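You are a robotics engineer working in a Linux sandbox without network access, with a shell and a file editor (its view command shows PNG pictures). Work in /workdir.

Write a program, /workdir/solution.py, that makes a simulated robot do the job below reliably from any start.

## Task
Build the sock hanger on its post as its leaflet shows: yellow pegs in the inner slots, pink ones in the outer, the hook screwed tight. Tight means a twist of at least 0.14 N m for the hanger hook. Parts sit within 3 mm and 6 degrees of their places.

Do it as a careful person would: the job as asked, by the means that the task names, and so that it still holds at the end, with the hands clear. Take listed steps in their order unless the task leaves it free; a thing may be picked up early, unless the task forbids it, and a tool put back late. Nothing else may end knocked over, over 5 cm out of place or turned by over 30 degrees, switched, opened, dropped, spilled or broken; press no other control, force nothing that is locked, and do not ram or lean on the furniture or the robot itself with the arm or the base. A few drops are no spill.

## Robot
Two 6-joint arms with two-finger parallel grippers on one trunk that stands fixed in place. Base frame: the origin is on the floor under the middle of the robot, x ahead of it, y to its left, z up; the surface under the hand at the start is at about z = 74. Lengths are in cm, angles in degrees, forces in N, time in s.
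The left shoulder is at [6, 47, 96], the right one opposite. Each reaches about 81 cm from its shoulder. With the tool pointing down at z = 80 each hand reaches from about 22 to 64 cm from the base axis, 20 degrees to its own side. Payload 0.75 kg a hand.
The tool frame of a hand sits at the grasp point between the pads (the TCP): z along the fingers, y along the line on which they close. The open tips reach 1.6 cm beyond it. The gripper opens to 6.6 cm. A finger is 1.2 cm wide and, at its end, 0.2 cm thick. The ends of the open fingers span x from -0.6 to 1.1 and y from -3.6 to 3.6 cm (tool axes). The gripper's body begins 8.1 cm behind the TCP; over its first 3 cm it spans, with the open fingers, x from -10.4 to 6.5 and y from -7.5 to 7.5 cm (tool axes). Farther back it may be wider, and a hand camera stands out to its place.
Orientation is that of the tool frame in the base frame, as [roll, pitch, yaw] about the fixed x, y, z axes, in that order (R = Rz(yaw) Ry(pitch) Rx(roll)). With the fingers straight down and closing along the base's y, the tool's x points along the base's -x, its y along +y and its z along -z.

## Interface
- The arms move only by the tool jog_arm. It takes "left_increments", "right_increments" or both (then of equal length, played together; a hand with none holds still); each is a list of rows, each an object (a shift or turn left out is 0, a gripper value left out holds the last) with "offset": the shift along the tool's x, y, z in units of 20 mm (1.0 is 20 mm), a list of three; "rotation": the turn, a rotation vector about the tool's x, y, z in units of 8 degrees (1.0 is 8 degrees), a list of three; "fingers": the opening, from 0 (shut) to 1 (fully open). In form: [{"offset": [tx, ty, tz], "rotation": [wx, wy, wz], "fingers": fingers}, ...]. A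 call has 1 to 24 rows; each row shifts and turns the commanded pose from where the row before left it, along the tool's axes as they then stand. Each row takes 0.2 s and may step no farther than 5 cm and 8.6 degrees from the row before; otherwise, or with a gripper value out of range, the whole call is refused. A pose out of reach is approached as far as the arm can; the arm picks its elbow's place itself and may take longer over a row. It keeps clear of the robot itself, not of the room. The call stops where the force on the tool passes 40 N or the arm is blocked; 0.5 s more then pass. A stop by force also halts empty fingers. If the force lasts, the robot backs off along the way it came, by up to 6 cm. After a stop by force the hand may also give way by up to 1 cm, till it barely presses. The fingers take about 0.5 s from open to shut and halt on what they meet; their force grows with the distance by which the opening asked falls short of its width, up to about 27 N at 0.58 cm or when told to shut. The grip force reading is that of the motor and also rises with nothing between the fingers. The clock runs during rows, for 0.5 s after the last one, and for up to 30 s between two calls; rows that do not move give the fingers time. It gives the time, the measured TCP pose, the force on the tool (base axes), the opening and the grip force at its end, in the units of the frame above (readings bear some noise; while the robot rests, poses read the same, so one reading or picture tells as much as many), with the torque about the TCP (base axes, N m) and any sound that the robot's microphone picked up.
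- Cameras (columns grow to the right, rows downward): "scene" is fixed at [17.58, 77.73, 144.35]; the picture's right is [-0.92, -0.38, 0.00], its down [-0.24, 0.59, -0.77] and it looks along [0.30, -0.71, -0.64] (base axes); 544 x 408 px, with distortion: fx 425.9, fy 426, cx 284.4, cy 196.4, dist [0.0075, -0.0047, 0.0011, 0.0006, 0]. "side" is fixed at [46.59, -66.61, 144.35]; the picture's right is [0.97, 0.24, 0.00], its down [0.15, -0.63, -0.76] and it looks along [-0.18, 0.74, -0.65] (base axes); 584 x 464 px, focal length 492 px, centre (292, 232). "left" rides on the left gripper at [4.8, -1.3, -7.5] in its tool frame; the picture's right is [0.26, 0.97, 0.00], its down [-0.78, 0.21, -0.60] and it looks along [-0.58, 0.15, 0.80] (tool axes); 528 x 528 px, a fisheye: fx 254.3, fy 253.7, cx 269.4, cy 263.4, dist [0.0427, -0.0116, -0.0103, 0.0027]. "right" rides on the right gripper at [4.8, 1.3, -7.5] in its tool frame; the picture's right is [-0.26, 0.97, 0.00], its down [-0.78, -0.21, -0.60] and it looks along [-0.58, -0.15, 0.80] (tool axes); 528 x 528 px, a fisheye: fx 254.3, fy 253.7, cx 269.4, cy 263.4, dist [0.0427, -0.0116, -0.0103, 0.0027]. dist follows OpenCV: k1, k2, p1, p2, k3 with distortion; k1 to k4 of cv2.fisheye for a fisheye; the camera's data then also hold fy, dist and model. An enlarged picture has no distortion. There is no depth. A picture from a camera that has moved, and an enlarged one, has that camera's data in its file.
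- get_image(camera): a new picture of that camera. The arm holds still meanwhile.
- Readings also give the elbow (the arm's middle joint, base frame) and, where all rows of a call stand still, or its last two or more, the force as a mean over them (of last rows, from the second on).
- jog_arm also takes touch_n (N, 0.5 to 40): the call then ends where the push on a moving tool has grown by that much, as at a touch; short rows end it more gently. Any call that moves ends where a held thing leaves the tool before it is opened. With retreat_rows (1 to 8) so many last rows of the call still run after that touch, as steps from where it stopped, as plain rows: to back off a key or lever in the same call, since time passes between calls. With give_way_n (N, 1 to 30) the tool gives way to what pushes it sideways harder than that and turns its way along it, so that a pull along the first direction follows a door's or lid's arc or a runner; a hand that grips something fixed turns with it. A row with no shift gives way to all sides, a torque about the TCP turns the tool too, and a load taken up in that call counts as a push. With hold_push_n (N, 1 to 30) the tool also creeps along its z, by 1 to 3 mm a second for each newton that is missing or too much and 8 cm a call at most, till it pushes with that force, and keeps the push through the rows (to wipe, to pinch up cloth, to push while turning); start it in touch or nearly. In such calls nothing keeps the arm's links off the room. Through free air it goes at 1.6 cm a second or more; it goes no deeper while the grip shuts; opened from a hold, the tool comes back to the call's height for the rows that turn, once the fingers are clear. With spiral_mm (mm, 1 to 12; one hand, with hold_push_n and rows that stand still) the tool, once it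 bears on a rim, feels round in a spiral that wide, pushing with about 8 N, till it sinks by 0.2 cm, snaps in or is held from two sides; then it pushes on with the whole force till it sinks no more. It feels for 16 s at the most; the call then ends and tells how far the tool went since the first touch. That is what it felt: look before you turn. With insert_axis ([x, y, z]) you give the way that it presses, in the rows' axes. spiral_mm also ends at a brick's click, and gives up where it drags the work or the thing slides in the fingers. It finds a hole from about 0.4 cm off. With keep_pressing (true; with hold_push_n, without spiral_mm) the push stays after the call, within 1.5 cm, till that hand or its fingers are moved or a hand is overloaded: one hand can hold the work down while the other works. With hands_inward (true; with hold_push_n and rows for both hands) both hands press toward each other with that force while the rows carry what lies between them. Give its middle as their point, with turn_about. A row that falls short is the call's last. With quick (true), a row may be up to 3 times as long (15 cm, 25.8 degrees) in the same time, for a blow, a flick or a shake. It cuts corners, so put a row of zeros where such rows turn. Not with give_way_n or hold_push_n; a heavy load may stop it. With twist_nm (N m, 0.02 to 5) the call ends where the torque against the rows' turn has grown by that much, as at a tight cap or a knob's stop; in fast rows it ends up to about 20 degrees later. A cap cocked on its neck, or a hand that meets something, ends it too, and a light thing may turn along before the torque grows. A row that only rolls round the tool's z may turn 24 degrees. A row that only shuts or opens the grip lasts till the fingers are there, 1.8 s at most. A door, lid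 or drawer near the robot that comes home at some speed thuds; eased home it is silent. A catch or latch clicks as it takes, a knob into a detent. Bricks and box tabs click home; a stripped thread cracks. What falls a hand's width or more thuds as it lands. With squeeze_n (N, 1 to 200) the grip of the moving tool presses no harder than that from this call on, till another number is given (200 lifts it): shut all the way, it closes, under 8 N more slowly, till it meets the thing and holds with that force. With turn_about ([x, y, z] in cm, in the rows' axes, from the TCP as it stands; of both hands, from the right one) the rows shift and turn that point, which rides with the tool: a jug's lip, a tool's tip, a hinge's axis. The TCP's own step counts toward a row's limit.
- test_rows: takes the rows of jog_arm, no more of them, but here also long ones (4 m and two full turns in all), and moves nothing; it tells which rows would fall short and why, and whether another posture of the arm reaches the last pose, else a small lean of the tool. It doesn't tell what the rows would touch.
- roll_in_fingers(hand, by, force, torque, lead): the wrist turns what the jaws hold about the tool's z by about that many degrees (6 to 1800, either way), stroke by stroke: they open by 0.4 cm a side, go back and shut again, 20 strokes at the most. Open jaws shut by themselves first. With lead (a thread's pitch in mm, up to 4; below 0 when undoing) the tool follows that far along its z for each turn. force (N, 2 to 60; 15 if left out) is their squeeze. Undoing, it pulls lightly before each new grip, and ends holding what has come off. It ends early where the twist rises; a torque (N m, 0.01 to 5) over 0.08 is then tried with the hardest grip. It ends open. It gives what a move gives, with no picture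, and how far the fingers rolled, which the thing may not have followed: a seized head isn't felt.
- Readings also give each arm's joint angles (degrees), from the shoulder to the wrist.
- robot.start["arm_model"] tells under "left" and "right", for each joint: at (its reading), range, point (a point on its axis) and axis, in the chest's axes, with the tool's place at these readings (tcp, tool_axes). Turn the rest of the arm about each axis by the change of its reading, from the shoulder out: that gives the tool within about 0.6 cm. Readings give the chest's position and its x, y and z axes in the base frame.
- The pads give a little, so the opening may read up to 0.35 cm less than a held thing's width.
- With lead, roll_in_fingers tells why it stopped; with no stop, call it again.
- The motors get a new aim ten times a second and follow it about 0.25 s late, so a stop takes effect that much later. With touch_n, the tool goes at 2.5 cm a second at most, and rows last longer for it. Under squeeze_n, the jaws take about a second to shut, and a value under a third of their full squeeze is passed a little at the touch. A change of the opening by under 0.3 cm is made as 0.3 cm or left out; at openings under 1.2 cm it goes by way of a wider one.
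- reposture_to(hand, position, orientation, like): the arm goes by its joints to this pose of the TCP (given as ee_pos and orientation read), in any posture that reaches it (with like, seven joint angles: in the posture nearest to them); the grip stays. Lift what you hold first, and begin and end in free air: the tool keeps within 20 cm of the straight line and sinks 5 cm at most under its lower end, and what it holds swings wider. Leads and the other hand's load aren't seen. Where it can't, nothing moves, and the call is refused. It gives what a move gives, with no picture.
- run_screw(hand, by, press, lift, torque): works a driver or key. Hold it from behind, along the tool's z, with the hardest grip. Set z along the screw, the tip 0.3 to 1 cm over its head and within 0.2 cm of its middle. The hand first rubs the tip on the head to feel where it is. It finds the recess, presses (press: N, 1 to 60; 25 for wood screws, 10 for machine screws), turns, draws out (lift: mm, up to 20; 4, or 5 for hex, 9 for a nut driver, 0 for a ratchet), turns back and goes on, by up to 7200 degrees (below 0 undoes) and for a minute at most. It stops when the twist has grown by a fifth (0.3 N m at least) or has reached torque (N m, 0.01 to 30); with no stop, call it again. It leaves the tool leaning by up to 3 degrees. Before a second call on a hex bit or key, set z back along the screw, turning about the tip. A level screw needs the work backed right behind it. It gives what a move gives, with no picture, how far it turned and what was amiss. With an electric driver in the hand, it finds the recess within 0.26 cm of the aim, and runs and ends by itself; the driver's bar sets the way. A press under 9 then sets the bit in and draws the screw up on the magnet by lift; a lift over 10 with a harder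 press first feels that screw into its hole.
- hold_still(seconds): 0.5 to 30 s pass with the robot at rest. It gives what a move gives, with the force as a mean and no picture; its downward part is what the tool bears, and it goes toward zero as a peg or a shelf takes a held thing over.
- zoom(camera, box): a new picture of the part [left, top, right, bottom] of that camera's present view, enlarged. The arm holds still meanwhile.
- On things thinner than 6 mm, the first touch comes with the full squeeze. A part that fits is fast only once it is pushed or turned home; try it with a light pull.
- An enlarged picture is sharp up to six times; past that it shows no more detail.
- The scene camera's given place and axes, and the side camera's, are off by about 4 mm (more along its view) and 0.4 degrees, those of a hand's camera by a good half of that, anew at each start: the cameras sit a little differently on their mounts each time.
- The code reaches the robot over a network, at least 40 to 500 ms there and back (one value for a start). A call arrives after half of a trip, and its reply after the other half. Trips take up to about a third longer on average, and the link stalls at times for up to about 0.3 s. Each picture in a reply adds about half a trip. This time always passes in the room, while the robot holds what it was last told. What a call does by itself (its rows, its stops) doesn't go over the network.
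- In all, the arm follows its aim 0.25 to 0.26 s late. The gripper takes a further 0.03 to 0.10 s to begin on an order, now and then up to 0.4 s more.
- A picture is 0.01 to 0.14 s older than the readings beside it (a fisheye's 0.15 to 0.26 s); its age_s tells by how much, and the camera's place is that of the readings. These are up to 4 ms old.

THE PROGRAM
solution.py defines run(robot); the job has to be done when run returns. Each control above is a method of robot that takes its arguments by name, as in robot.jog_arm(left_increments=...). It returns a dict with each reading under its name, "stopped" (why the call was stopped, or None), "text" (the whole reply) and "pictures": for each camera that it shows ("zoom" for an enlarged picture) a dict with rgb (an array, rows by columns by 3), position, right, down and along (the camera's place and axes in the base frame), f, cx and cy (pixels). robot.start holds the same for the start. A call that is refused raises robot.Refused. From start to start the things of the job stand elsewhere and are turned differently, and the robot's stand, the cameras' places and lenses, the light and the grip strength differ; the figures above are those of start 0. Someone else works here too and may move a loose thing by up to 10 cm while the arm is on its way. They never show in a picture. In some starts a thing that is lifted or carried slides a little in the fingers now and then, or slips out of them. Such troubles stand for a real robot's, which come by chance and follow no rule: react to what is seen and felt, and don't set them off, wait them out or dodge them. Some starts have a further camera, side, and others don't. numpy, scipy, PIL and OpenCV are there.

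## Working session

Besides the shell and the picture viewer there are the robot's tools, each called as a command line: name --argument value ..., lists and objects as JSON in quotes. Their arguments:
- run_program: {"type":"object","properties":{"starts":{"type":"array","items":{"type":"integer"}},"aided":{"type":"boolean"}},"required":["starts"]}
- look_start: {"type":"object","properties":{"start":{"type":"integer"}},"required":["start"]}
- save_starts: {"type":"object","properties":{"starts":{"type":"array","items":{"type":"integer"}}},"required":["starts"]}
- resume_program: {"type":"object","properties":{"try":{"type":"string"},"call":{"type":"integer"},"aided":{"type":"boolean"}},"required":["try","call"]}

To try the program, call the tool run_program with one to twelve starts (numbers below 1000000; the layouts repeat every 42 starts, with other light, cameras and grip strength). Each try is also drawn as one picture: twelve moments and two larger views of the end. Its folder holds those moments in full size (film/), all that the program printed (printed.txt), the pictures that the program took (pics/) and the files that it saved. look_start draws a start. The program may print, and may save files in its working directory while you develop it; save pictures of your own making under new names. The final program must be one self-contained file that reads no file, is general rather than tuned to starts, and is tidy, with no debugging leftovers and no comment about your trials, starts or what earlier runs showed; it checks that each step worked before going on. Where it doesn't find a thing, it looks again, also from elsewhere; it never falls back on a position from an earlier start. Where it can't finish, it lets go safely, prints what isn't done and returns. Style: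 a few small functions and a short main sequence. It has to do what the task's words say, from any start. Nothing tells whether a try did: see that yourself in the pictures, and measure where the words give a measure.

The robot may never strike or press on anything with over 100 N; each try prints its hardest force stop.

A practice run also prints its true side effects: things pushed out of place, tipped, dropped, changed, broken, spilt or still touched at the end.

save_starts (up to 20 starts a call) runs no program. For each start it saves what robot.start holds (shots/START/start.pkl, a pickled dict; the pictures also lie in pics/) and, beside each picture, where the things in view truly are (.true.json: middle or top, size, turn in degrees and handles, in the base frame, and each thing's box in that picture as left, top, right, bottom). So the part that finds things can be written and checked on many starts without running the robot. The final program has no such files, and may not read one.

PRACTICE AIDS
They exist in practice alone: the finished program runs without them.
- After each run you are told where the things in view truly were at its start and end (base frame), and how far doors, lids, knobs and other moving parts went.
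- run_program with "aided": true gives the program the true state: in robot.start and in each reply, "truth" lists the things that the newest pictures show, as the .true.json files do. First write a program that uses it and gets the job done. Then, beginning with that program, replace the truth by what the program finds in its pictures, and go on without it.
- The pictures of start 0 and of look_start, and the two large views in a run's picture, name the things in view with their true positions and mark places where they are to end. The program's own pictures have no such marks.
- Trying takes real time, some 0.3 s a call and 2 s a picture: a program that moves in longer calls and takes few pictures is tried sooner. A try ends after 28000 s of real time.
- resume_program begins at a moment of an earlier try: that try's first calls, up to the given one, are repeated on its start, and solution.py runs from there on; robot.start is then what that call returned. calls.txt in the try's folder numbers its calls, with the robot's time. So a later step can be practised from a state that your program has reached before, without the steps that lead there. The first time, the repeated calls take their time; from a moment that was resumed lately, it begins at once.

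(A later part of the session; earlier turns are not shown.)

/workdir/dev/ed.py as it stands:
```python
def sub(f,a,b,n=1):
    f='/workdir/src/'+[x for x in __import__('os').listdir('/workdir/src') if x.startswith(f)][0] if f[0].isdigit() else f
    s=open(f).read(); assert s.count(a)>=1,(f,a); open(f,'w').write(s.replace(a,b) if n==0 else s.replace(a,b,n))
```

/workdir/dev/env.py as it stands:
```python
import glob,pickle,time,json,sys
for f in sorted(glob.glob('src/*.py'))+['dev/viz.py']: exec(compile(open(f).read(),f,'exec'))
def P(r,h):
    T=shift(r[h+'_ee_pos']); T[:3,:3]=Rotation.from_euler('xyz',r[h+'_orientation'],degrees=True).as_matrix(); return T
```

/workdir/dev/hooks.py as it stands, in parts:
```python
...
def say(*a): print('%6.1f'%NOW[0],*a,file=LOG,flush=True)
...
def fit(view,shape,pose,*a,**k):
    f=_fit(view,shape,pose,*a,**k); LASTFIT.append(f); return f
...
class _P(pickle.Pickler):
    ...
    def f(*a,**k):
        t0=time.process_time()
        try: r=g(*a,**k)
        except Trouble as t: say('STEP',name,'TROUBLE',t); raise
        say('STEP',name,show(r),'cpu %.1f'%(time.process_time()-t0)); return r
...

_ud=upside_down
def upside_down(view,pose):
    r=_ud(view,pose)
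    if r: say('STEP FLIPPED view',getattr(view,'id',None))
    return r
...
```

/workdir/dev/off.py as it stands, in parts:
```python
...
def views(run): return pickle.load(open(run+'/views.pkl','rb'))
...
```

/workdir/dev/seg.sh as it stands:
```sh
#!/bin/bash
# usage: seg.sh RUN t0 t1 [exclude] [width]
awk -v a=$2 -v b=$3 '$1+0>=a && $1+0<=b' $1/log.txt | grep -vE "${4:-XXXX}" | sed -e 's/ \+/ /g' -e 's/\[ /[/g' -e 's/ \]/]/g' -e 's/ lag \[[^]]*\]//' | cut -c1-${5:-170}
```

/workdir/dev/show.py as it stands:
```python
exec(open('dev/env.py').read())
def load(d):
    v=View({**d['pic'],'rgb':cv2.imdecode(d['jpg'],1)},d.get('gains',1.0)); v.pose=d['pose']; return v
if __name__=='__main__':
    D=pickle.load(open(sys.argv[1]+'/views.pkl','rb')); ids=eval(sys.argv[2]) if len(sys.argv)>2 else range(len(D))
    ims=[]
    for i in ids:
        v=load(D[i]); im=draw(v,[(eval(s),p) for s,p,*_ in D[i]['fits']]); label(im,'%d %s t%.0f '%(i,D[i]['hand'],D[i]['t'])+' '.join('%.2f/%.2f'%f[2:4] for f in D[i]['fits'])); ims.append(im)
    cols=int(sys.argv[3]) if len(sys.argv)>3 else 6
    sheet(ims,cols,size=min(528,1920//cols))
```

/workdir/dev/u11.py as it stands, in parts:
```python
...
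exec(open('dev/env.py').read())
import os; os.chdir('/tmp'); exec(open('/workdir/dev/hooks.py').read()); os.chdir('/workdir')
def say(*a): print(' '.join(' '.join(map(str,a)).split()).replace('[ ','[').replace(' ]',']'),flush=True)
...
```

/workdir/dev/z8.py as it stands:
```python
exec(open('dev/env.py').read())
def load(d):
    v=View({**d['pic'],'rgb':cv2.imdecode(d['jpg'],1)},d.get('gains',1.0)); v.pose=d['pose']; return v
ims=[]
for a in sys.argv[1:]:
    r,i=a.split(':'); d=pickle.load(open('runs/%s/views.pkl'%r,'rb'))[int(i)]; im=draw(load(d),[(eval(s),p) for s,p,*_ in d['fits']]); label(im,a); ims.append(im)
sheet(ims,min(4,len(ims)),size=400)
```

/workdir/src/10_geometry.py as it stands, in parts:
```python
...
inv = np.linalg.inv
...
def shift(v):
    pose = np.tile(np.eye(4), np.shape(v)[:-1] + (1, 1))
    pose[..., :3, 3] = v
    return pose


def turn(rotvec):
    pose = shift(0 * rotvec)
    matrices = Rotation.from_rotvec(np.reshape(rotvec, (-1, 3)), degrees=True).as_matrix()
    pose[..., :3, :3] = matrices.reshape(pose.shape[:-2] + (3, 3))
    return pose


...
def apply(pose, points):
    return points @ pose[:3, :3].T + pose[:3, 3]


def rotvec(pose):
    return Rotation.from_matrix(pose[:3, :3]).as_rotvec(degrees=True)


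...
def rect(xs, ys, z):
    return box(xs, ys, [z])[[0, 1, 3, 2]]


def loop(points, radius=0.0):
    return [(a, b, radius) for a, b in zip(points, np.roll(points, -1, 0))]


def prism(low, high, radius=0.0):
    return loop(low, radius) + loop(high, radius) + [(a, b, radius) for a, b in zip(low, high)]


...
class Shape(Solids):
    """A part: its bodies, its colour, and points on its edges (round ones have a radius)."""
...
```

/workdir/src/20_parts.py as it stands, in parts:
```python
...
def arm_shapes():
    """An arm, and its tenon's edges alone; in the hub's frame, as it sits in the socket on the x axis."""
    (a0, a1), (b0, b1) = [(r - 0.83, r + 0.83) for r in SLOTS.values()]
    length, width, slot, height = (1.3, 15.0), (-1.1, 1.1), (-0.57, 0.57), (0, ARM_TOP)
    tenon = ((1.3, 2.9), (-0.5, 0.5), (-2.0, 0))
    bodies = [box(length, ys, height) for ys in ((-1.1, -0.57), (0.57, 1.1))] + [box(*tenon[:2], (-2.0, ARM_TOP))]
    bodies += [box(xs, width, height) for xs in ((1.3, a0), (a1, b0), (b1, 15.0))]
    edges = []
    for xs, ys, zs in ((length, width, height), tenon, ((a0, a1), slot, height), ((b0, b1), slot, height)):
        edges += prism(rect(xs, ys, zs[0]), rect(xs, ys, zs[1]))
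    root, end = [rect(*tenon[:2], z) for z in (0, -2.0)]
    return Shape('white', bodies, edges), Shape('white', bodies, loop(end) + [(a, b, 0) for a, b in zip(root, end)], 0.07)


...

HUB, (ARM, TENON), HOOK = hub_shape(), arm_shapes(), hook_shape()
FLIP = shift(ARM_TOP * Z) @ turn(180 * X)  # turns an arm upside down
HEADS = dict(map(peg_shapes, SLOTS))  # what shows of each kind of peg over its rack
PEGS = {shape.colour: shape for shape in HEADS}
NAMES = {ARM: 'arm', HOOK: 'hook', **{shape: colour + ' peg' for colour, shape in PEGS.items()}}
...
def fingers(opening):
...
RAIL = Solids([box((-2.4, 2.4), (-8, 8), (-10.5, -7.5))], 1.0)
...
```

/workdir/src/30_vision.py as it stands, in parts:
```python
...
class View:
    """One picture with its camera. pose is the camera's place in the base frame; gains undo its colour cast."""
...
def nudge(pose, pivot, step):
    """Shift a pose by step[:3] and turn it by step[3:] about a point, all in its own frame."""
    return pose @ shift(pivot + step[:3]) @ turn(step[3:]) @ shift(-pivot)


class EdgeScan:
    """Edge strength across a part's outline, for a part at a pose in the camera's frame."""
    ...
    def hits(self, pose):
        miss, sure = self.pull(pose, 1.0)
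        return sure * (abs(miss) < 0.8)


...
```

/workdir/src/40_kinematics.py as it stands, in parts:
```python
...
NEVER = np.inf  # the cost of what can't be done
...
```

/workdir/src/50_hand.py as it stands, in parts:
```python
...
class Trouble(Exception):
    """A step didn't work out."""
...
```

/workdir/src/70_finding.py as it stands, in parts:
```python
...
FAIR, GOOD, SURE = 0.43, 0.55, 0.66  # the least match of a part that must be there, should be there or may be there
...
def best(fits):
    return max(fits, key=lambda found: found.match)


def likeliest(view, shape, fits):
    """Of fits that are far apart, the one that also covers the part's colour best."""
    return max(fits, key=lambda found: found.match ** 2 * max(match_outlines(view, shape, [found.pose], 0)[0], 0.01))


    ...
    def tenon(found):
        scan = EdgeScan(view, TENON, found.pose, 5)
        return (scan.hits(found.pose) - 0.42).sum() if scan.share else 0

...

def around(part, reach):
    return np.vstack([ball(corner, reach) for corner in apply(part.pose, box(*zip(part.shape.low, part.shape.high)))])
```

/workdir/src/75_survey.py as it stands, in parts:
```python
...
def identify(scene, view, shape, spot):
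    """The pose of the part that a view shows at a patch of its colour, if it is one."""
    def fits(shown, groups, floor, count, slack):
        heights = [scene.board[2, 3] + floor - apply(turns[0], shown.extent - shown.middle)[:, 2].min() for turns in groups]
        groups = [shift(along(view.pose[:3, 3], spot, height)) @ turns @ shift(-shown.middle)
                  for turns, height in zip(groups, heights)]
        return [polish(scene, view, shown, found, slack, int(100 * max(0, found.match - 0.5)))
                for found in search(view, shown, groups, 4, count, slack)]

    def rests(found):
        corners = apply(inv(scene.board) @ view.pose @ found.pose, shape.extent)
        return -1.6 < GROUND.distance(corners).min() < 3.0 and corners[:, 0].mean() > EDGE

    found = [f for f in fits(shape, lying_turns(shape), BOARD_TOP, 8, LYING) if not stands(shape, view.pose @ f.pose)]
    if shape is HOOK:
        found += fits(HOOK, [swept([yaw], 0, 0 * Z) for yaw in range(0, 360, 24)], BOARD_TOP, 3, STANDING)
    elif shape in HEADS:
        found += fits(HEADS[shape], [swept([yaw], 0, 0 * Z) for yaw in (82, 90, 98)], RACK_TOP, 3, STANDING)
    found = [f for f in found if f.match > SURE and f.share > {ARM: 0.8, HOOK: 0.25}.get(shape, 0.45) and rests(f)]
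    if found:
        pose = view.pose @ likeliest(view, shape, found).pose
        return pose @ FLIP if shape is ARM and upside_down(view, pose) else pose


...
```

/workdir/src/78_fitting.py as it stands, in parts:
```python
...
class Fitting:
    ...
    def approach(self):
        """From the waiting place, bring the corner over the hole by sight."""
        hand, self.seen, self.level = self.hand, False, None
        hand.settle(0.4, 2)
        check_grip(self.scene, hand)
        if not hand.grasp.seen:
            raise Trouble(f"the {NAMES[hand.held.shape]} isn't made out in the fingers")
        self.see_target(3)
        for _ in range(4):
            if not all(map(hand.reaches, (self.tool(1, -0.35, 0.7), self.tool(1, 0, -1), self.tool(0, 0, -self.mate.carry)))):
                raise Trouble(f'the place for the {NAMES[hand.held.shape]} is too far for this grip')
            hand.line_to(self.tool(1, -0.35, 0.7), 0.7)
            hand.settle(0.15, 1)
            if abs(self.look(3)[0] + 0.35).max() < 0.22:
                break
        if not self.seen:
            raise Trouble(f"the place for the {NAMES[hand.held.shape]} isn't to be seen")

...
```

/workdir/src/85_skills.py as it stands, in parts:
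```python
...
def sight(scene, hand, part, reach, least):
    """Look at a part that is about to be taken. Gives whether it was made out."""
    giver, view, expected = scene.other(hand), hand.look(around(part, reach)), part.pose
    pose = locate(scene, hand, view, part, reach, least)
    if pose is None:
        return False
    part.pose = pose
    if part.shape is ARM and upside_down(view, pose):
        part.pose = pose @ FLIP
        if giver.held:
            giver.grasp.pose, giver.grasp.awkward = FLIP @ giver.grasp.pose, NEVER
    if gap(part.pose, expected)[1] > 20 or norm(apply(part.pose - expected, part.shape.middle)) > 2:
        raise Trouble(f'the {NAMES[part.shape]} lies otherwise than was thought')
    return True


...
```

View /workdir/a.png

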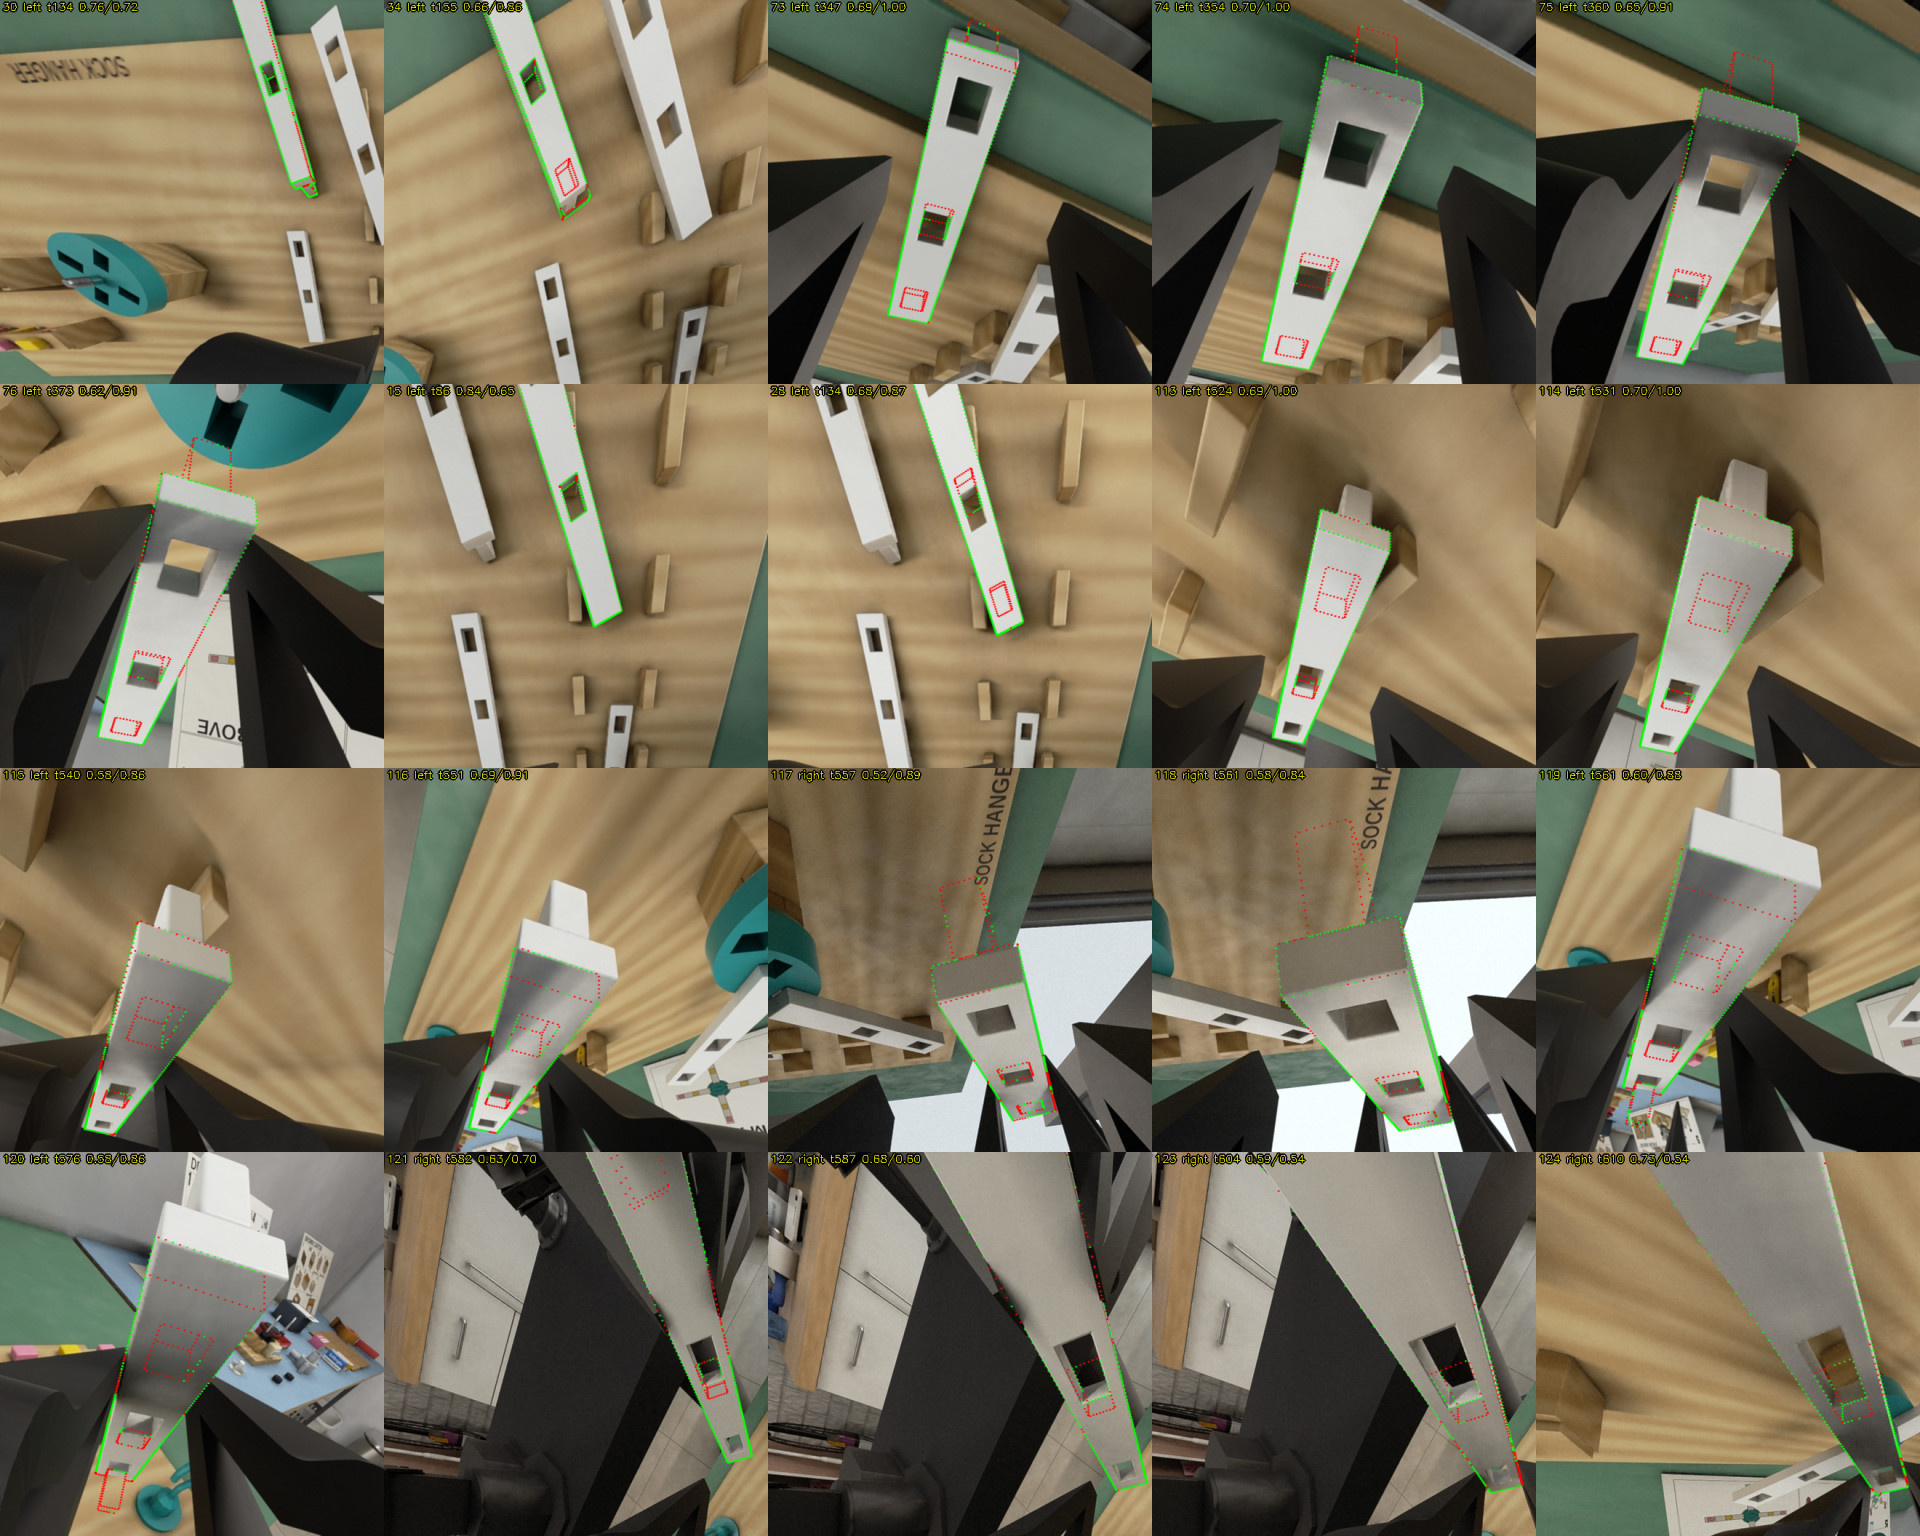

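```bash
cd /workdir; cat > /tmp/e5.py <<'E'
exec(open('/workdir/dev/ed.py').read())
sub('20', '''"""An arm, and its tenon's edges alone; in''', '''"""An arm, its slots' rims alone and its tenon's edges alone; in''')
sub('20', '''    root, end = [rect(*tenon[:2], z) for z in (0, -2.0)]
    return Shape('white', bodies, edges), Shape('white', bodies, loop(end) + [(a, b, 0) for a, b in zip(root, end)], 0.07)
''', '''    rims = [edge for xs in ((a0, a1), (b0, b1)) for z in height for edge in loop(rect(xs, slot, z))]
    stub = prism(rect(*tenon[:2], 0), rect(*tenon[:2], -2.0))[4:]
    return Shape('white', bodies, edges), Shape('white', bodies, rims, 0.07), Shape('white', bodies, stub, 0.07)
''')
sub('20', "HUB, (ARM, TENON), HOOK =", "HUB, (ARM, RIMS, TENON), HOOK =")
sub('20', "# turns an arm upside down\n", "# turns an arm upside down\nREVERSE = shift(2 * ARM.middle * X) @ turn(180 * Z)  # and end for end\n")
sub('70', open('/workdir/src/70_finding.py').read().split('def upside_down')[1].split('def around')[0].join(['def upside_down','']), '''def half_turns(view, pose):
    """How an arm has to be turned from this pose for its slots and its tenon to be where a view shows them."""
    def shown(feature, found):
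        scan = EdgeScan(view, feature, found.pose, 5)
        return (scan.hits(found.pose) - 0.42).sum() if scan.share else 0

    def evidence(feature, turned):
        fits = [fit(view, ARM, nudge(inv(view.pose) @ pose @ turned, 0.5 * Z, np.r_[0, 0, 0, roll * X]), span=span)
                for roll in range(-18, 19, 6) for span in (8, 16)]
        return max(shown(feature, found) for found in fits if found.match > best(fits).match - 0.05)

    turned = np.eye(4)
    for feature, half, margin in ((RIMS, REVERSE, 25), (TENON, FLIP, 12)):
        if evidence(feature, turned @ half) > evidence(feature, turned) + margin:
            turned = turned @ half
    return turned


''')
sub('75', '''    found = [f for f in found if f.match > SURE and f.share > {ARM: 0.8, HOOK: 0.25}.get(shape, 0.45) and rests(f)]
    if found:
        pose = view.pose @ likeliest(view, shape, found).pose
        return pose @ FLIP if shape is ARM and upside_down(view, pose) else pose
''', '''    found = [f for f in found if f.match > SURE and f.share > 0.25 and rests(f)]
    if found and (chosen := likeliest(view, shape, found)).share > IN_VIEW.get(shape, 0.45):
        pose = view.pose @ chosen.pose
        return pose @ half_turns(view, pose) if shape is ARM else pose
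''')
sub('75', "AREA = ", "IN_VIEW = {ARM: 0.8, HOOK: 0.25}  # how much of an outline has to be in view; of a peg's about half\nAREA = ")
sub('85', '''    part.pose = pose
    if part.shape is ARM and upside_down(view, pose):
        part.pose = pose @ FLIP
        if giver.held:
            giver.grasp.pose, giver.grasp.awkward = FLIP @ giver.grasp.pose, NEVER
''', '''    turned = half_turns(view, pose) if part.shape is ARM else np.eye(4)
    part.pose = pose @ turned
    if giver.held and rotvec(turned).any():
        giver.grasp.pose, giver.grasp.awkward = inv(turned) @ giver.grasp.pose, NEVER
''')
sub('78', '''                raise Trouble(f'the place for the''', '''                hand.grasp.awkward = NEVER
                raise Trouble(f'the place for the''')
sub('dev/hooks.py', '''_ud=upside_down
def upside_down(view,pose):
    r=_ud(view,pose)
    if r: say('STEP FLIPPED view',getattr(view,'id',None))''','''_ud=half_turns
def half_turns(view,pose):
    r=_ud(view,pose)
    if rotvec(r).any(): say('STEP FLIPPED view',getattr(view,'id',None),rotvec(r).round())''')
E
python /tmp/e5.py; cat > dev/c9.py <<'E'
exec(open('dev/env.py').read())
import re
np.set_printoptions(precision=1,suppress=True,linewidth=200)
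def load(d):
    v=View({**d['pic'],'rgb':cv2.imdecode(d['jpg'],1)},d.get('gains',1.0)); v.pose=d['pose']; v.screens=[(fingers(round(d['opening'],1)),inv(d['mount']),0.06),(RAIL,inv(d['mount']),0)]; return v
def ev(view,pose,feature,turned):
    def shown(found):
        scan=EdgeScan(view,feature,found.pose,5); return (scan.hits(found.pose)-0.42).sum() if scan.share else 0
    fits=[fit(view,ARM,nudge(pose@turned,0.5*Z,np.r_[0,0,0,roll*X]),span=span) for roll in range(-18,19,6) for span in (8,16)]
    return max(shown(f) for f in fits if f.match>best(fits).match-0.05)
R=[]
for r in sorted(glob.glob(sys.argv[1])):
    D=pickle.load(open(r+'/views.pkl','rb'))
    for i,d in enumerate(D):
        for s,p,m,sh,g in d['fits']:
            if s=='ARM' and m>0.5 and (g is None and d['ok'] or g is not None and 2.4<d['opening']<5.5 and d['t']<720 and abs(apply(d['pose']@p,ARM.middle)[2]-84)>1.5):
                v=load(d); a,b=ev(v,p,RIMS,np.eye(4)),ev(v,p,RIMS,REVERSE); R.append(a-b)
                if a-b<15: print(r[5:],i,'ident' if g is None else '','m %.2f s %.2f'%(m,sh),'%.0f %.0f'%(a,b),flush=True)
print(len(R),np.percentile(R,[1,5,25,50,75]))
E
(python dev/c9.py 'runs/043_start2[23]*' > /tmp/o1 &  python dev/c9.py 'runs/04[23]_start[2-4][1-4]*' > /tmp/o2; wait); cat /tmp/o1; grep -v "start22\|start23" /tmp/o2
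```

```text
043_start220 109  m 0.78 s 0.92 52 57
043_start220 110  m 0.71 s 0.94 58 53
043_start220 113  m 0.63 s 0.94 48 39
043_start221 28 ident m 0.68 s 0.87 -54 55
043_start221 34 ident m 0.66 s 0.86 -3 43
043_start221 73  m 0.69 s 1.00 -43 90
043_start221 74  m 0.70 s 1.00 -46 59
043_start221 93 ident m 0.81 s 0.90 47 49
043_start221 94  m 0.77 s 1.00 35 58
043_start221 95  m 0.75 s 1.00 48 55
043_start221 113  m 0.69 s 1.00 -56 69
043_start221 114  m 0.70 s 1.00 -43 58
043_start221 117  m 0.52 s 0.89 0 66
043_start221 118  m 0.58 s 0.84 -10 66
043_start221 121  m 0.63 s 0.70 -20 56
043_start221 122  m 0.68 s 0.60 -4 43
043_start222 69  m 0.75 s 0.93 52 59
043_start222 70  m 0.75 s 0.91 55 65
043_start222 88  m 0.71 s 0.92 52 63
043_start222 89  m 0.71 s 0.98 52 62
043_start222 113  m 0.67 s 0.86 49 43
043_start226 127  m 0.63 s 0.92 50 45
043_start226 128  m 0.59 s 0.92 -26 49
043_start228 15 ident m 0.83 s 0.99 54 41
043_start228 75  m 0.60 s 0.79 42 35
043_start228 117  m 0.79 s 0.92 67 60
043_start228 118  m 0.74 s 0.92 66 62
121 [-121.8  -76.    24.2   76.2  103.2]
042_start41 15 ident m 0.79 s 1.00 33 30
042_start41 17 ident m 0.82 s 0.84 53 52
042_start41 100  m 0.81 s 0.93 59 67
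042_start41 101  m 0.73 s 0.86 45 55
042_start41 119  m 0.71 s 1.00 65 56
042_start43 96  m 0.62 s 0.85 50 44
042_start44 47  m 0.72 s 0.78 49 52
042_start44 51  m 0.66 s 0.89 59 50
042_start44 55  m 0.73 s 0.81 -6 -19
043_start215 16 ident m 0.81 s 0.91 54 41
043_start215 63  m 0.80 s 0.87 67 54
043_start215 64  m 0.67 s 0.95 67 55
043_start215 107  m 0.65 s 0.85 -7 58
043_start215 111  m 0.69 s 0.82 3 42
043_start216 29 ident m 0.75 s 0.92 43 47
043_start216 115  m 0.63 s 0.84 41 46
043_start216 116  m 0.67 s 0.84 54 49
043_start216 119  m 0.65 s 0.89 -11 63
043_start217 33 ident m 0.72 s 0.86 22 67
043_start218 16 ident m 0.81 s 0.91 47 54
043_start218 118  m 0.70 s 0.93 -23 60
043_start218 119  m 0.72 s 0.94 -18 -24
277 [-106.4  -45.1   34.9   81.2  106.1]
```

```bash
cd /workdir; python dev/z8.py 043_start215:107 043_start215:111 043_start216:119 043_start217:33 043_start218:118 043_start226:128 043_start221:94 042_start44:55
```

```text
(no output)
```

View /workdir/a.png

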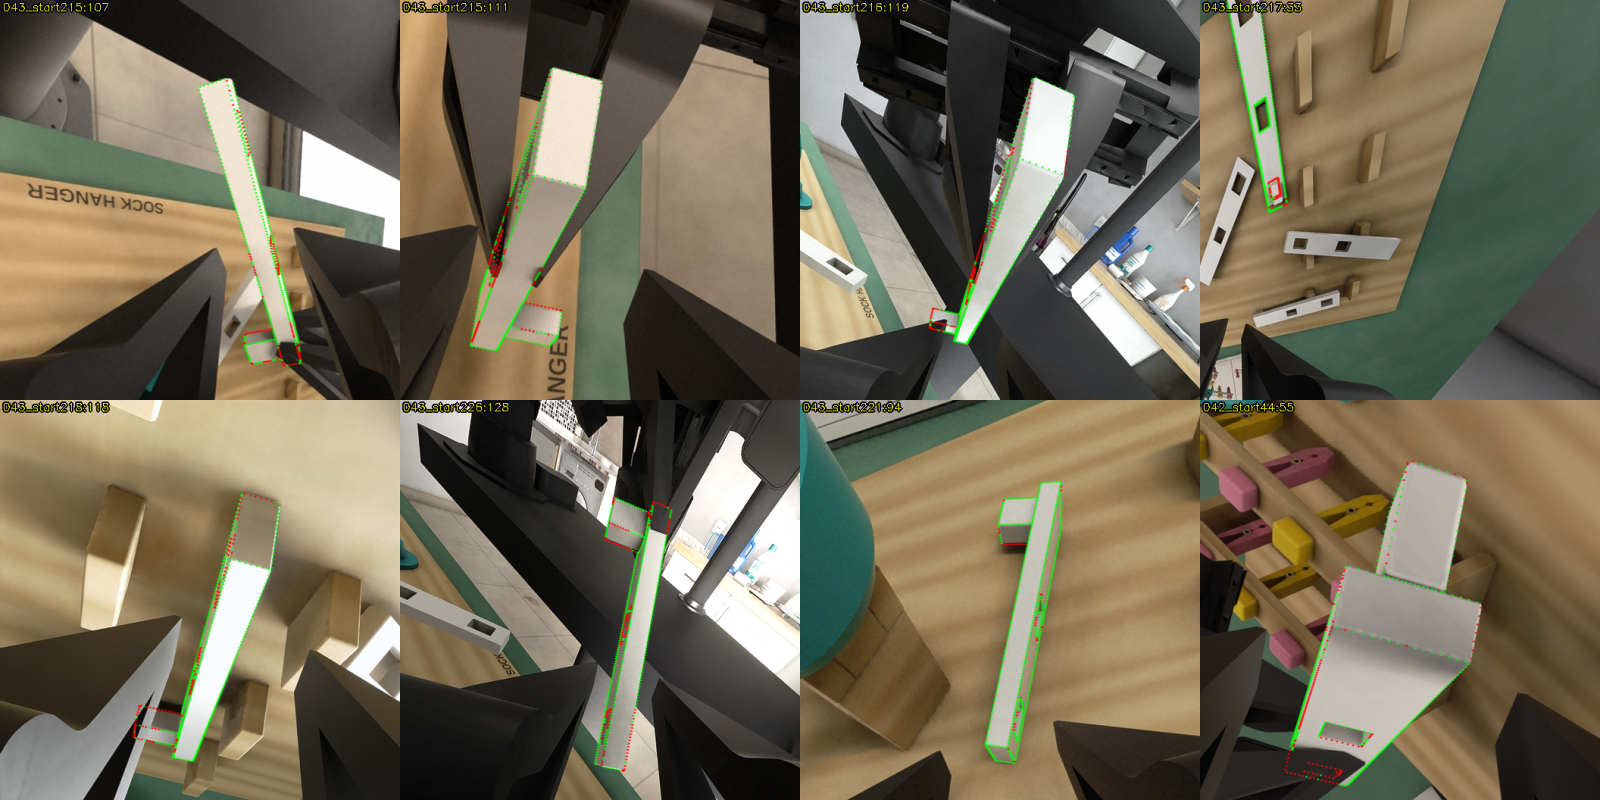

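```bash
cd /workdir; python - <<'E'
s=open('dev/c9.py').read()
s=s.replace("v=load(d); a,b=","e=inv(p)[:3,3]; roll=np.degrees(np.arctan2(abs(e[2]-0.5),abs(e[1])))\n                if roll<20: continue\n                v=load(d); a,b=").replace("'%.0f %.0f'%(a,b),flush","'%.0f %.0f roll %.0f'%(a,b,roll),flush")
open('dev/c9.py','w').write(s)
E
(python dev/c9.py 'runs/043*' > /tmp/o1 &  python dev/c9.py 'runs/04[12]*' > /tmp/o2; wait); cat /tmp/o1 /tmp/o2
```

```text
043_start217 33 ident m 0.72 s 0.86 22 67 roll 87
043_start221 28 ident m 0.68 s 0.87 -54 55 roll 87
043_start221 34 ident m 0.66 s 0.86 -3 43 roll 77
043_start221 73  m 0.69 s 1.00 -43 90 roll 85
043_start221 74  m 0.70 s 1.00 -46 59 roll 83
043_start221 113  m 0.69 s 1.00 -56 69 roll 83
043_start221 114  m 0.70 s 1.00 -43 58 roll 80
043_start221 117  m 0.52 s 0.89 0 66 roll 80
043_start221 118  m 0.58 s 0.84 -10 66 roll 71
043_start221 121  m 0.63 s 0.70 -20 56 roll 84
043_start221 122  m 0.68 s 0.60 -4 43 roll 81
178 [-113.1  -46.1   57.3   90.2  110.4]
042_start44 47  m 0.72 s 0.78 49 52 roll 25
042_start44 55  m 0.73 s 0.81 -6 -19 roll 72
298 [ 23.7  46.5  80.   99.  117.8]
```

```bash
cd /workdir; cat > /tmp/e6.py <<'E'
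exec(open('/workdir/dev/ed.py').read())
sub('70', '''    turned = np.eye(4)
    for feature, half, margin in ((RIMS, REVERSE, 25), (TENON, FLIP, 12)):
        if evidence(feature, turned @ half) > evidence(feature, turned) + margin:
            turned = turned @ half
    return turned
''', '''    turned, eye = np.eye(4), apply(inv(pose), view.pose[:3, 3])
    if abs(eye[2]) > 0.6 * abs(eye[1]) and evidence(RIMS, REVERSE) > evidence(RIMS, turned) + 25:
        turned = REVERSE
    return turned @ FLIP if evidence(TENON, turned @ FLIP) > evidence(TENON, turned) + 12 else turned
''')
E
python /tmp/e6.py; grep -n "half_turns" -A18 src/70*| head -24; dev/seg.sh runs/043_start234 1090 1420 "LOOK|YAW| [lr] [0-9]+ +(q|\{)|TEXT|locate" 190 2>&1 | head -70
```

```text
203:def half_turns(view, pose):
204-    """How an arm has to be turned from this pose for its slots and its tenon to be where a view shows them."""
205-    def shown(feature, found):
206-        scan = EdgeScan(view, feature, found.pose, 5)
207-        return (scan.hits(found.pose) - 0.42).sum() if scan.share else 0
208-
209-    def evidence(feature, turned):
210-        fits = [fit(view, ARM, nudge(inv(view.pose) @ pose @ turned, 0.5 * Z, np.r_[0, 0, 0, roll * X]), span=span)
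211-                for roll in range(-18, 19, 6) for span in (8, 16)]
212-        return max(shown(feature, found) for found in fits if found.match > best(fits).match - 0.05)
213-
214-    turned, eye = np.eye(4), apply(inv(pose), view.pose[:3, 3])
215-    if abs(eye[2]) > 0.6 * abs(eye[1]) and evidence(RIMS, REVERSE) > evidence(RIMS, turned) + 25:
216-        turned = REVERSE
217-    return turned @ FLIP if evidence(TENON, turned @ FLIP) > evidence(TENON, turned) + 12 else turned
218-
219-
220-def around(part, reach):
221-    return np.vstack([ball(corner, reach) for corner in apply(part.pose, box(*zip(part.shape.low, part.shape.high)))])
1108.3 STEP hand_over None cpu 1.8
1108.3 STEP choose PEGS['yellow'] [34.5 16.1 92.4] | l tip[-0. 0.4 -2.7] z[0. 0.9 -0.5] x[0. 0.5 0.9] w1.5 | cost 4.1 seat [50.9 12. 83.] entry [-0. -1. -0.] cpu 0.9
1120.8 FIT past [-0.38] h 0.95 rot [13. 1.5 -2.5] F [1.1, 0.4, 1.1] goal [50.37 12.02 84.95] [0. 0. -0.6]
1126.0 FIT past [-0.08] h -0.31 rot [13.1 1.4 -2.7] F [3.5, -2.0, -1.0] goal [50.37 12.02 84.95] [0. 0. -0.6]
1130.5 FIT past [-0.33] h -0.21 rot [0.8 1.9 -4.3] F [-1.5, 1.3, 2.0] goal [50.34 12.08 84.76] [0. 0. 0.3]
1130.5 STEP enter False cpu 1.4
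1142.1 FIT past [-0.38] h 0.71 rot [13. 0.8 -1.5] F [-1.7, -0.1, 1.0] goal [50.37 11.91 84.91] [0. 0. -0.5]
1147.0 FIT past [-0.1] h -0.08 rot [13.5 0.6 -2.5] F [3.8, -1.6, -1.8] goal [50.18 11.96 84.69] [0. 0. 0.6]
1150.0 FIT past [0.18] h -0.03 rot [13.6 0.7 -1.9] F [4.3, -1.8, 0.1] goal [50.02 11.77 84.63] [0. 0. 0.8]
1154.5 FIT past [-0.07] h 0.10 rot [1.1 0.7 -1.5] F [-1.8, 2.6, 3.0] goal [50.37 11.95 84.48] [0. 0. 0.2]
1154.5 STEP enter False cpu 2.1
1164.9 FIT past [-0.46] h 0.61 rot [12.9 0.8 -1.1] F [-2.1, 1.8, 1.3] goal [50.36 11.85 84.82] [0. 0. -0.7]
1170.0 FIT past [-0.2] h 0.11 rot [13.6 0.6 -3.] F [4.3, -2.3, -0.3] goal [50.25 11.85 84.48] [0. 0. 1.]
1173.1 FIT past [0.16] h -0.25 rot [13.7 0.6 -2.] F [3.9, -2.4, 1.0] goal [50.25 11.85 84.82] [0. 0. 1.]
1178.0 FIT past [-0.26] h 0.14 rot [1.2 0.4 -1.4] F [-0.1, 2.1, 3.3] goal [50.35 11.98 84.41] [0. 0. 0.4]
1178.0 STEP enter False cpu 2.4
1183.6 STEP insert TROUBLE the yellow peg doesn't go in
1183.6 STEP recover None cpu 0.4
1183.6 STEP choose PEGS['yellow'] [48.4 13.4 90.6] | l tip[0. 0.4 -2.7] z[0. 0.9 -0.5] x[0. 0.5 0.9] w1.5 | cost 4.1 seat [50.3 12. 82.1] entry [-0. -1. -0.] cpu 1.1
1193.0 FIT past [-0.6] h 0.52 rot [13. 1.3 -2.7] F [0.8, 0.0, 1.0] goal [50.24 11.71 84.8] [0. 0. -0.2]
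1197.5 FIT past [-0.4] h 0.74 rot [13. 0.8 -1.8] F [2.7, -0.9, -1.6] goal [50.24 11.75 84.85] [0. 0. -0.1]
1202.7 FIT past [-0.17] h 0.02 rot [13.6 0.8 -2.7] F [3.7, -2.3, -0.4] goal [50.12 11.77 84.59] [0. 0. 1.]
1205.8 FIT past [0.18] h 0.07 rot [13.7 1. -1.8] F [4.4, -2.4, -0.3] goal [50.03 11.64 84.53] [0. 0. 0.7]
1210.6 FIT past [-0.38] h 0.06 rot [1.4 0.6 -1.] F [-0.8, 2.8, 4.0] goal [50.21 11.79 84.51] [0. 0. -0.]
1210.6 STEP enter False cpu 2.3
1223.7 FIT past [-0.36] h 0.53 rot [12.9 0.7 -1.5] F [-1.6, 2.1, 1.5] goal [50.26 11.71 84.85] [0. 0. -0.4]
1228.7 FIT past [-0.06] h -0.23 rot [13.5 0.5 -1.5] F [3.8, -3.8, -0.6] goal [50.26 11.71 84.85] [0. 0. -0.4]
1233.1 FIT past [-0.4] h -0.12 rot [1.4 0.4 -2.8] F [-1.7, 1.6, 3.0] goal [50.28 11.92 84.68] [0. 0. 0.1]
1233.1 STEP enter False cpu 1.5
1244.9 FIT past [-0.39] h 0.67 rot [13. 0.6 -1.3] F [-1.4, 2.0, 1.9] goal [50.3 11.77 84.85] [0. 0. -0.8]
1250.0 FIT past [0.] h -0.22 rot [13.5 0.8 -1.5] F [4.0, -1.7, -0.3] goal [50.3 11.77 84.85] [0. 0. -0.8]
1254.5 FIT past [-0.39] h -0.14 rot [1.4 0.8 -3.] F [-1.2, 3.0, 4.8] goal [50.3 11.91 84.69] [0. 0. -0.]
1254.5 STEP enter False cpu 1.6
1260.3 STEP insert TROUBLE the yellow peg doesn't go in
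1260.3 STEP recover None cpu 0.3
1260.3 STEP choose PEGS['yellow'] [48.3 13.2 90.7] | l tip[0. 0.4 -2.7] z[0. 0.9 -0.5] x[0. 0.5 0.9] w1.5 > r tip[0. -0.4 0.6] z[0. -1. -0.] x[0. -0. 1.] w2.2 > l tip[0. 0.4 -2.6] z[0. 0.9 -
1296.8 STEP hand_over None cpu 1.5
1296.8 STEP choose PEGS['yellow'] [34.8 16.7 92.5] | r tip[-0. -0.1 0.9] z[-0. -1. 0.] x[0. 0. 1.] w2.2 > l tip[0. 0.4 -2.6] z[0. 0.9 -0.5] x[0. 0.5 0.9] w1.5 | cost 4.0 seat [50.3 11.9 82.4
1332.7 STEP hand_over None cpu 1.8
1332.7 STEP choose PEGS['yellow'] [34. 16.2 93.1] | l tip[0. 0.5 -2.8] z[0. 0.9 -0.5] x[0. 0.5 0.9] w1.5 | cost 4.1 seat [50.3 11.9 82.4] entry [-0. -1. -0.] cpu 1.0
1344.8 FIT past [-0.45] h 0.61 rot [13.1 0.8 -1.6] F [-0.6, 1.2, 1.6] goal [50.42 11.83 84.86] [0. 0. -0.6]
1349.9 FIT past [0.02] h -0.62 rot [12.1 1.2 -1.5] F [5.6, -2.7, 0.9] goal [50.16 11.95 84.71] [0. 0. 0.6]
1354.0 FIT past [0.01] h -1.57 rot [0.8 0.5 -2.3] F [1.3, 1.2, 0.9] goal [50.01 11.93 84.93] [0. 0. 1.]
1354.0 STEP enter True cpu 1.6
1357.2 FIT past [0.05] h -2.29 rot [-0.5 0.8 -1.3] F [-0.7, 2.4, 3.0] goal [50.28 12.19 84.98] [0. 0. 1.1]
1357.2 STEP push True cpu 0.8
1363.3 STEP inspect -0.07647381571796874 cpu 1.6
1363.3 STEP insert None cpu 5.6
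1363.3 STEP truth [('hanger arm', [50.6, 11.9, 84.0], 0), ('yellow peg', [50.4, 11.7, 83.2], 0)]
1363.3 CHECKPOINT 810 yellow peg
1363.3 STEP choose PEGS['pink'] [45.4 -24.8 78.8] | r tip[0. 0. 0.6] z[0. -0.5 -0.9] x[0. 0.9 -0.5] w2.2 | cost 0.1 seat [55.1 -2.6 82.7] entry [0. 1. 0.] cpu 6.1
1394.4 STEP pick_up None cpu 1.0
1394.4 STEP choose PEGS['pink'] [45. -24.8 86.] | r tip[0. -0.1 0.6] z[-0. -0.5 -0.9] x[0. 0.9 -0.5] w2.2 | cost 0.1 seat [55.1 -2.6 82.7] entry [0. 1. 0.] cpu 2.0
1407.9 FIT past [-0.54] h 0.86 rot [-13.5 -0.2 0.8] F [0.8, 1.0, 1.3] goal [55.04 -2.53 85.13] [0. 0. 1.7]
1413.0 FIT past [-0.34] h -0.14 rot [-13.1 -0.4 2.] F [5.8, 4.6, -1.4] goal [54.96 -2.93 84.51] [0. 0. -0.1]
1416.5 FIT past [0.03] h -0.45 rot [-13.3 -0.5 1.5] F [6.0, 5.1, -0.6] goal [54.66 -3.03 84.85] [0. 0. -1.5]
```

```bash
cd /workdir; dev/seg.sh runs/043_start234 1112 1156 "YAW|TEXT" 170 | grep -E "LOOK|locate|FIT" | cut -c1-130 | head -44
```

```text
1116.1 LOOK 231 left call 633
1116.1 locate PEGS['yellow'] n 15 m 0.73 s 0.76 mid [49.16 13.86 91.34] moved [-0.05 0.03 -0.04] [-0.1 0. 0.7] 
1116.1 LOOK 232 left call 634
1116.1 locate ARM n 15 m 0.79 s 0.21 mid [50.59 12.34 83.53] moved [-0.52 0.05 -0.26] [-0.5 -0.2 -0.7] 
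1120.8 LOOK 233 left call 637
1120.8 locate PEGS['yellow'] n 15 m 0.77 s 0.75 mid [49.62 11.95 89.36] moved [-0.05 0.03 -0.06] [0.1 0. 0.4] 
1120.8 LOOK 234 left call 638
1120.8 locate ARM n 15 m 0.79 s 0.17 mid [50.62 12.26 83.45] moved [0.03 -0.07 -0.08] [-0.2 -0.4 -0.6] 
1120.8 FIT past [-0.38] h 0.95 rot [13. 1.5 -2.5] F [1.1, 0.4, 1.1] goal [50.37 12.02 84.95] [0. 0. -0.6]
1126.0 LOOK 235 left call 641
1126.0 locate PEGS['yellow'] n 15 m 0.78 s 0.69 mid [49.39 12.13 88.1] moved [-0.05 -0.01 -0.07] [0.2 0. 0.2] 
1126.0 LOOK 236 left call 642
1126.0 locate ARM n 15 m 0.67 s 0.09 mid [50.67 12.43 83.16] moved [0.04 0.16 -0.28] [-0.6 -0. 0.8] REJECTED
1126.0 FIT past [-0.08] h -0.31 rot [13.1 1.4 -2.7] F [3.5, -2.0, -1.0] goal [50.37 12.02 84.95] [0. 0. -0.6]
1130.5 LOOK 237 left call 644
1130.5 locate PEGS['yellow'] n 15 m 0.77 s 0.74 mid [50.13 11.54 88.02] moved [-0.04 0. -0.04] [0.3 0.1 -0.5] 
1130.5 LOOK 238 left call 645
1130.5 locate ARM n 15 m 0.77 s 0.10 mid [50.57 12.33 83.26] moved [-0.05 0.07 -0.18] [-0.1 0.3 0.3] 
1130.5 FIT past [-0.33] h -0.21 rot [0.8 1.9 -4.3] F [-1.5, 1.3, 2.0] goal [50.34 12.08 84.76] [0. 0. 0.3]
1137.4 LOOK 239 left call 649
1137.4 locate PEGS['yellow'] n 15 m 0.77 s 0.75 mid [48.5 13.51 91.04] moved [-0.06 0.05 -0.04] [-0.1 -0. 0.1] 
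1137.4 LOOK 240 left call 650
1137.4 locate ARM n 15 m 0.81 s 0.14 mid [50.52 12.07 83.38] moved [-0.05 -0.26 0.12] [0. -0.4 -0.3] 
1142.1 LOOK 241 left call 653
1142.1 locate PEGS['yellow'] n 15 m 0.75 s 0.75 mid [49.61 11.78 89.1] moved [-0.04 0.02 -0.04] [0.1 0.1 0.2] 
1142.1 LOOK 242 left call 654
1142.1 locate ARM n 15 m 0.79 s 0.15 mid [50.63 12.15 83.41] moved [0.11 0.08 0.03] [-0.2 -0.5 -0.5] 
1142.1 FIT past [-0.38] h 0.71 rot [13. 0.8 -1.5] F [-1.7, -0.1, 1.0] goal [50.37 11.91 84.91] [0. 0. -0.5]
1147.0 LOOK 243 left call 657
1147.0 locate PEGS['yellow'] n 15 m 0.78 s 0.70 mid [49.44 12.29 88.09] moved [-0.05 -0. -0.05] [0.1 0. 0.1] 
1147.0 LOOK 244 left call 658
1147.0 locate ARM n 15 m 0.71 s 0.10 mid [50.43 12.19 83.18] moved [-0.21 0.04 -0.22] [-0.6 -0.1 0.6] 
1147.0 FIT past [-0.1] h -0.08 rot [13.5 0.6 -2.5] F [3.8, -1.6, -1.8] goal [50.18 11.96 84.69] [0. 0. 0.6]
1150.0 LOOK 245 left call 660
1150.0 locate PEGS['yellow'] n 15 m 0.79 s 0.72 mid [49.24 12.5 88.07] moved [-0.07 -0.02 -0.05] [0.1 0. -0.] 
1150.0 LOOK 246 left call 661
1150.0 locate ARM n 15 m 0.76 s 0.08 mid [50.26 12.01 83.13] moved [-0.17 -0.19 -0.06] [-0.7 -0. 0.8] 
1150.0 FIT past [0.18] h -0.03 rot [13.6 0.7 -1.9] F [4.3, -1.8, 0.1] goal [50.02 11.77 84.63] [0. 0. 0.8]
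1154.5 LOOK 247 left call 663
1154.5 locate PEGS['yellow'] n 15 m 0.77 s 0.76 mid [50.09 11.7 88.02] moved [-0.03 0.02 -0.06] [0.2 0.1 -0.4] 
1154.5 LOOK 248 left call 664
1154.5 locate ARM n 15 m 0.78 s 0.10 mid [50.6 12.2 82.98] moved [0.35 0.19 -0.15] [0. 0.4 0.2] 
1154.5 FIT past [-0.07] h 0.10 rot [1.1 0.7 -1.5] F [-1.8, 2.6, 3.0] goal [50.37 11.95 84.48] [0. 0. 0.2]
```

```bash
cd /workdir; python dev/show.py runs/043_start234 "[231,232,233,234,235,236,237,238,243,244,247,248]" 4
```

```text
(no output)
```

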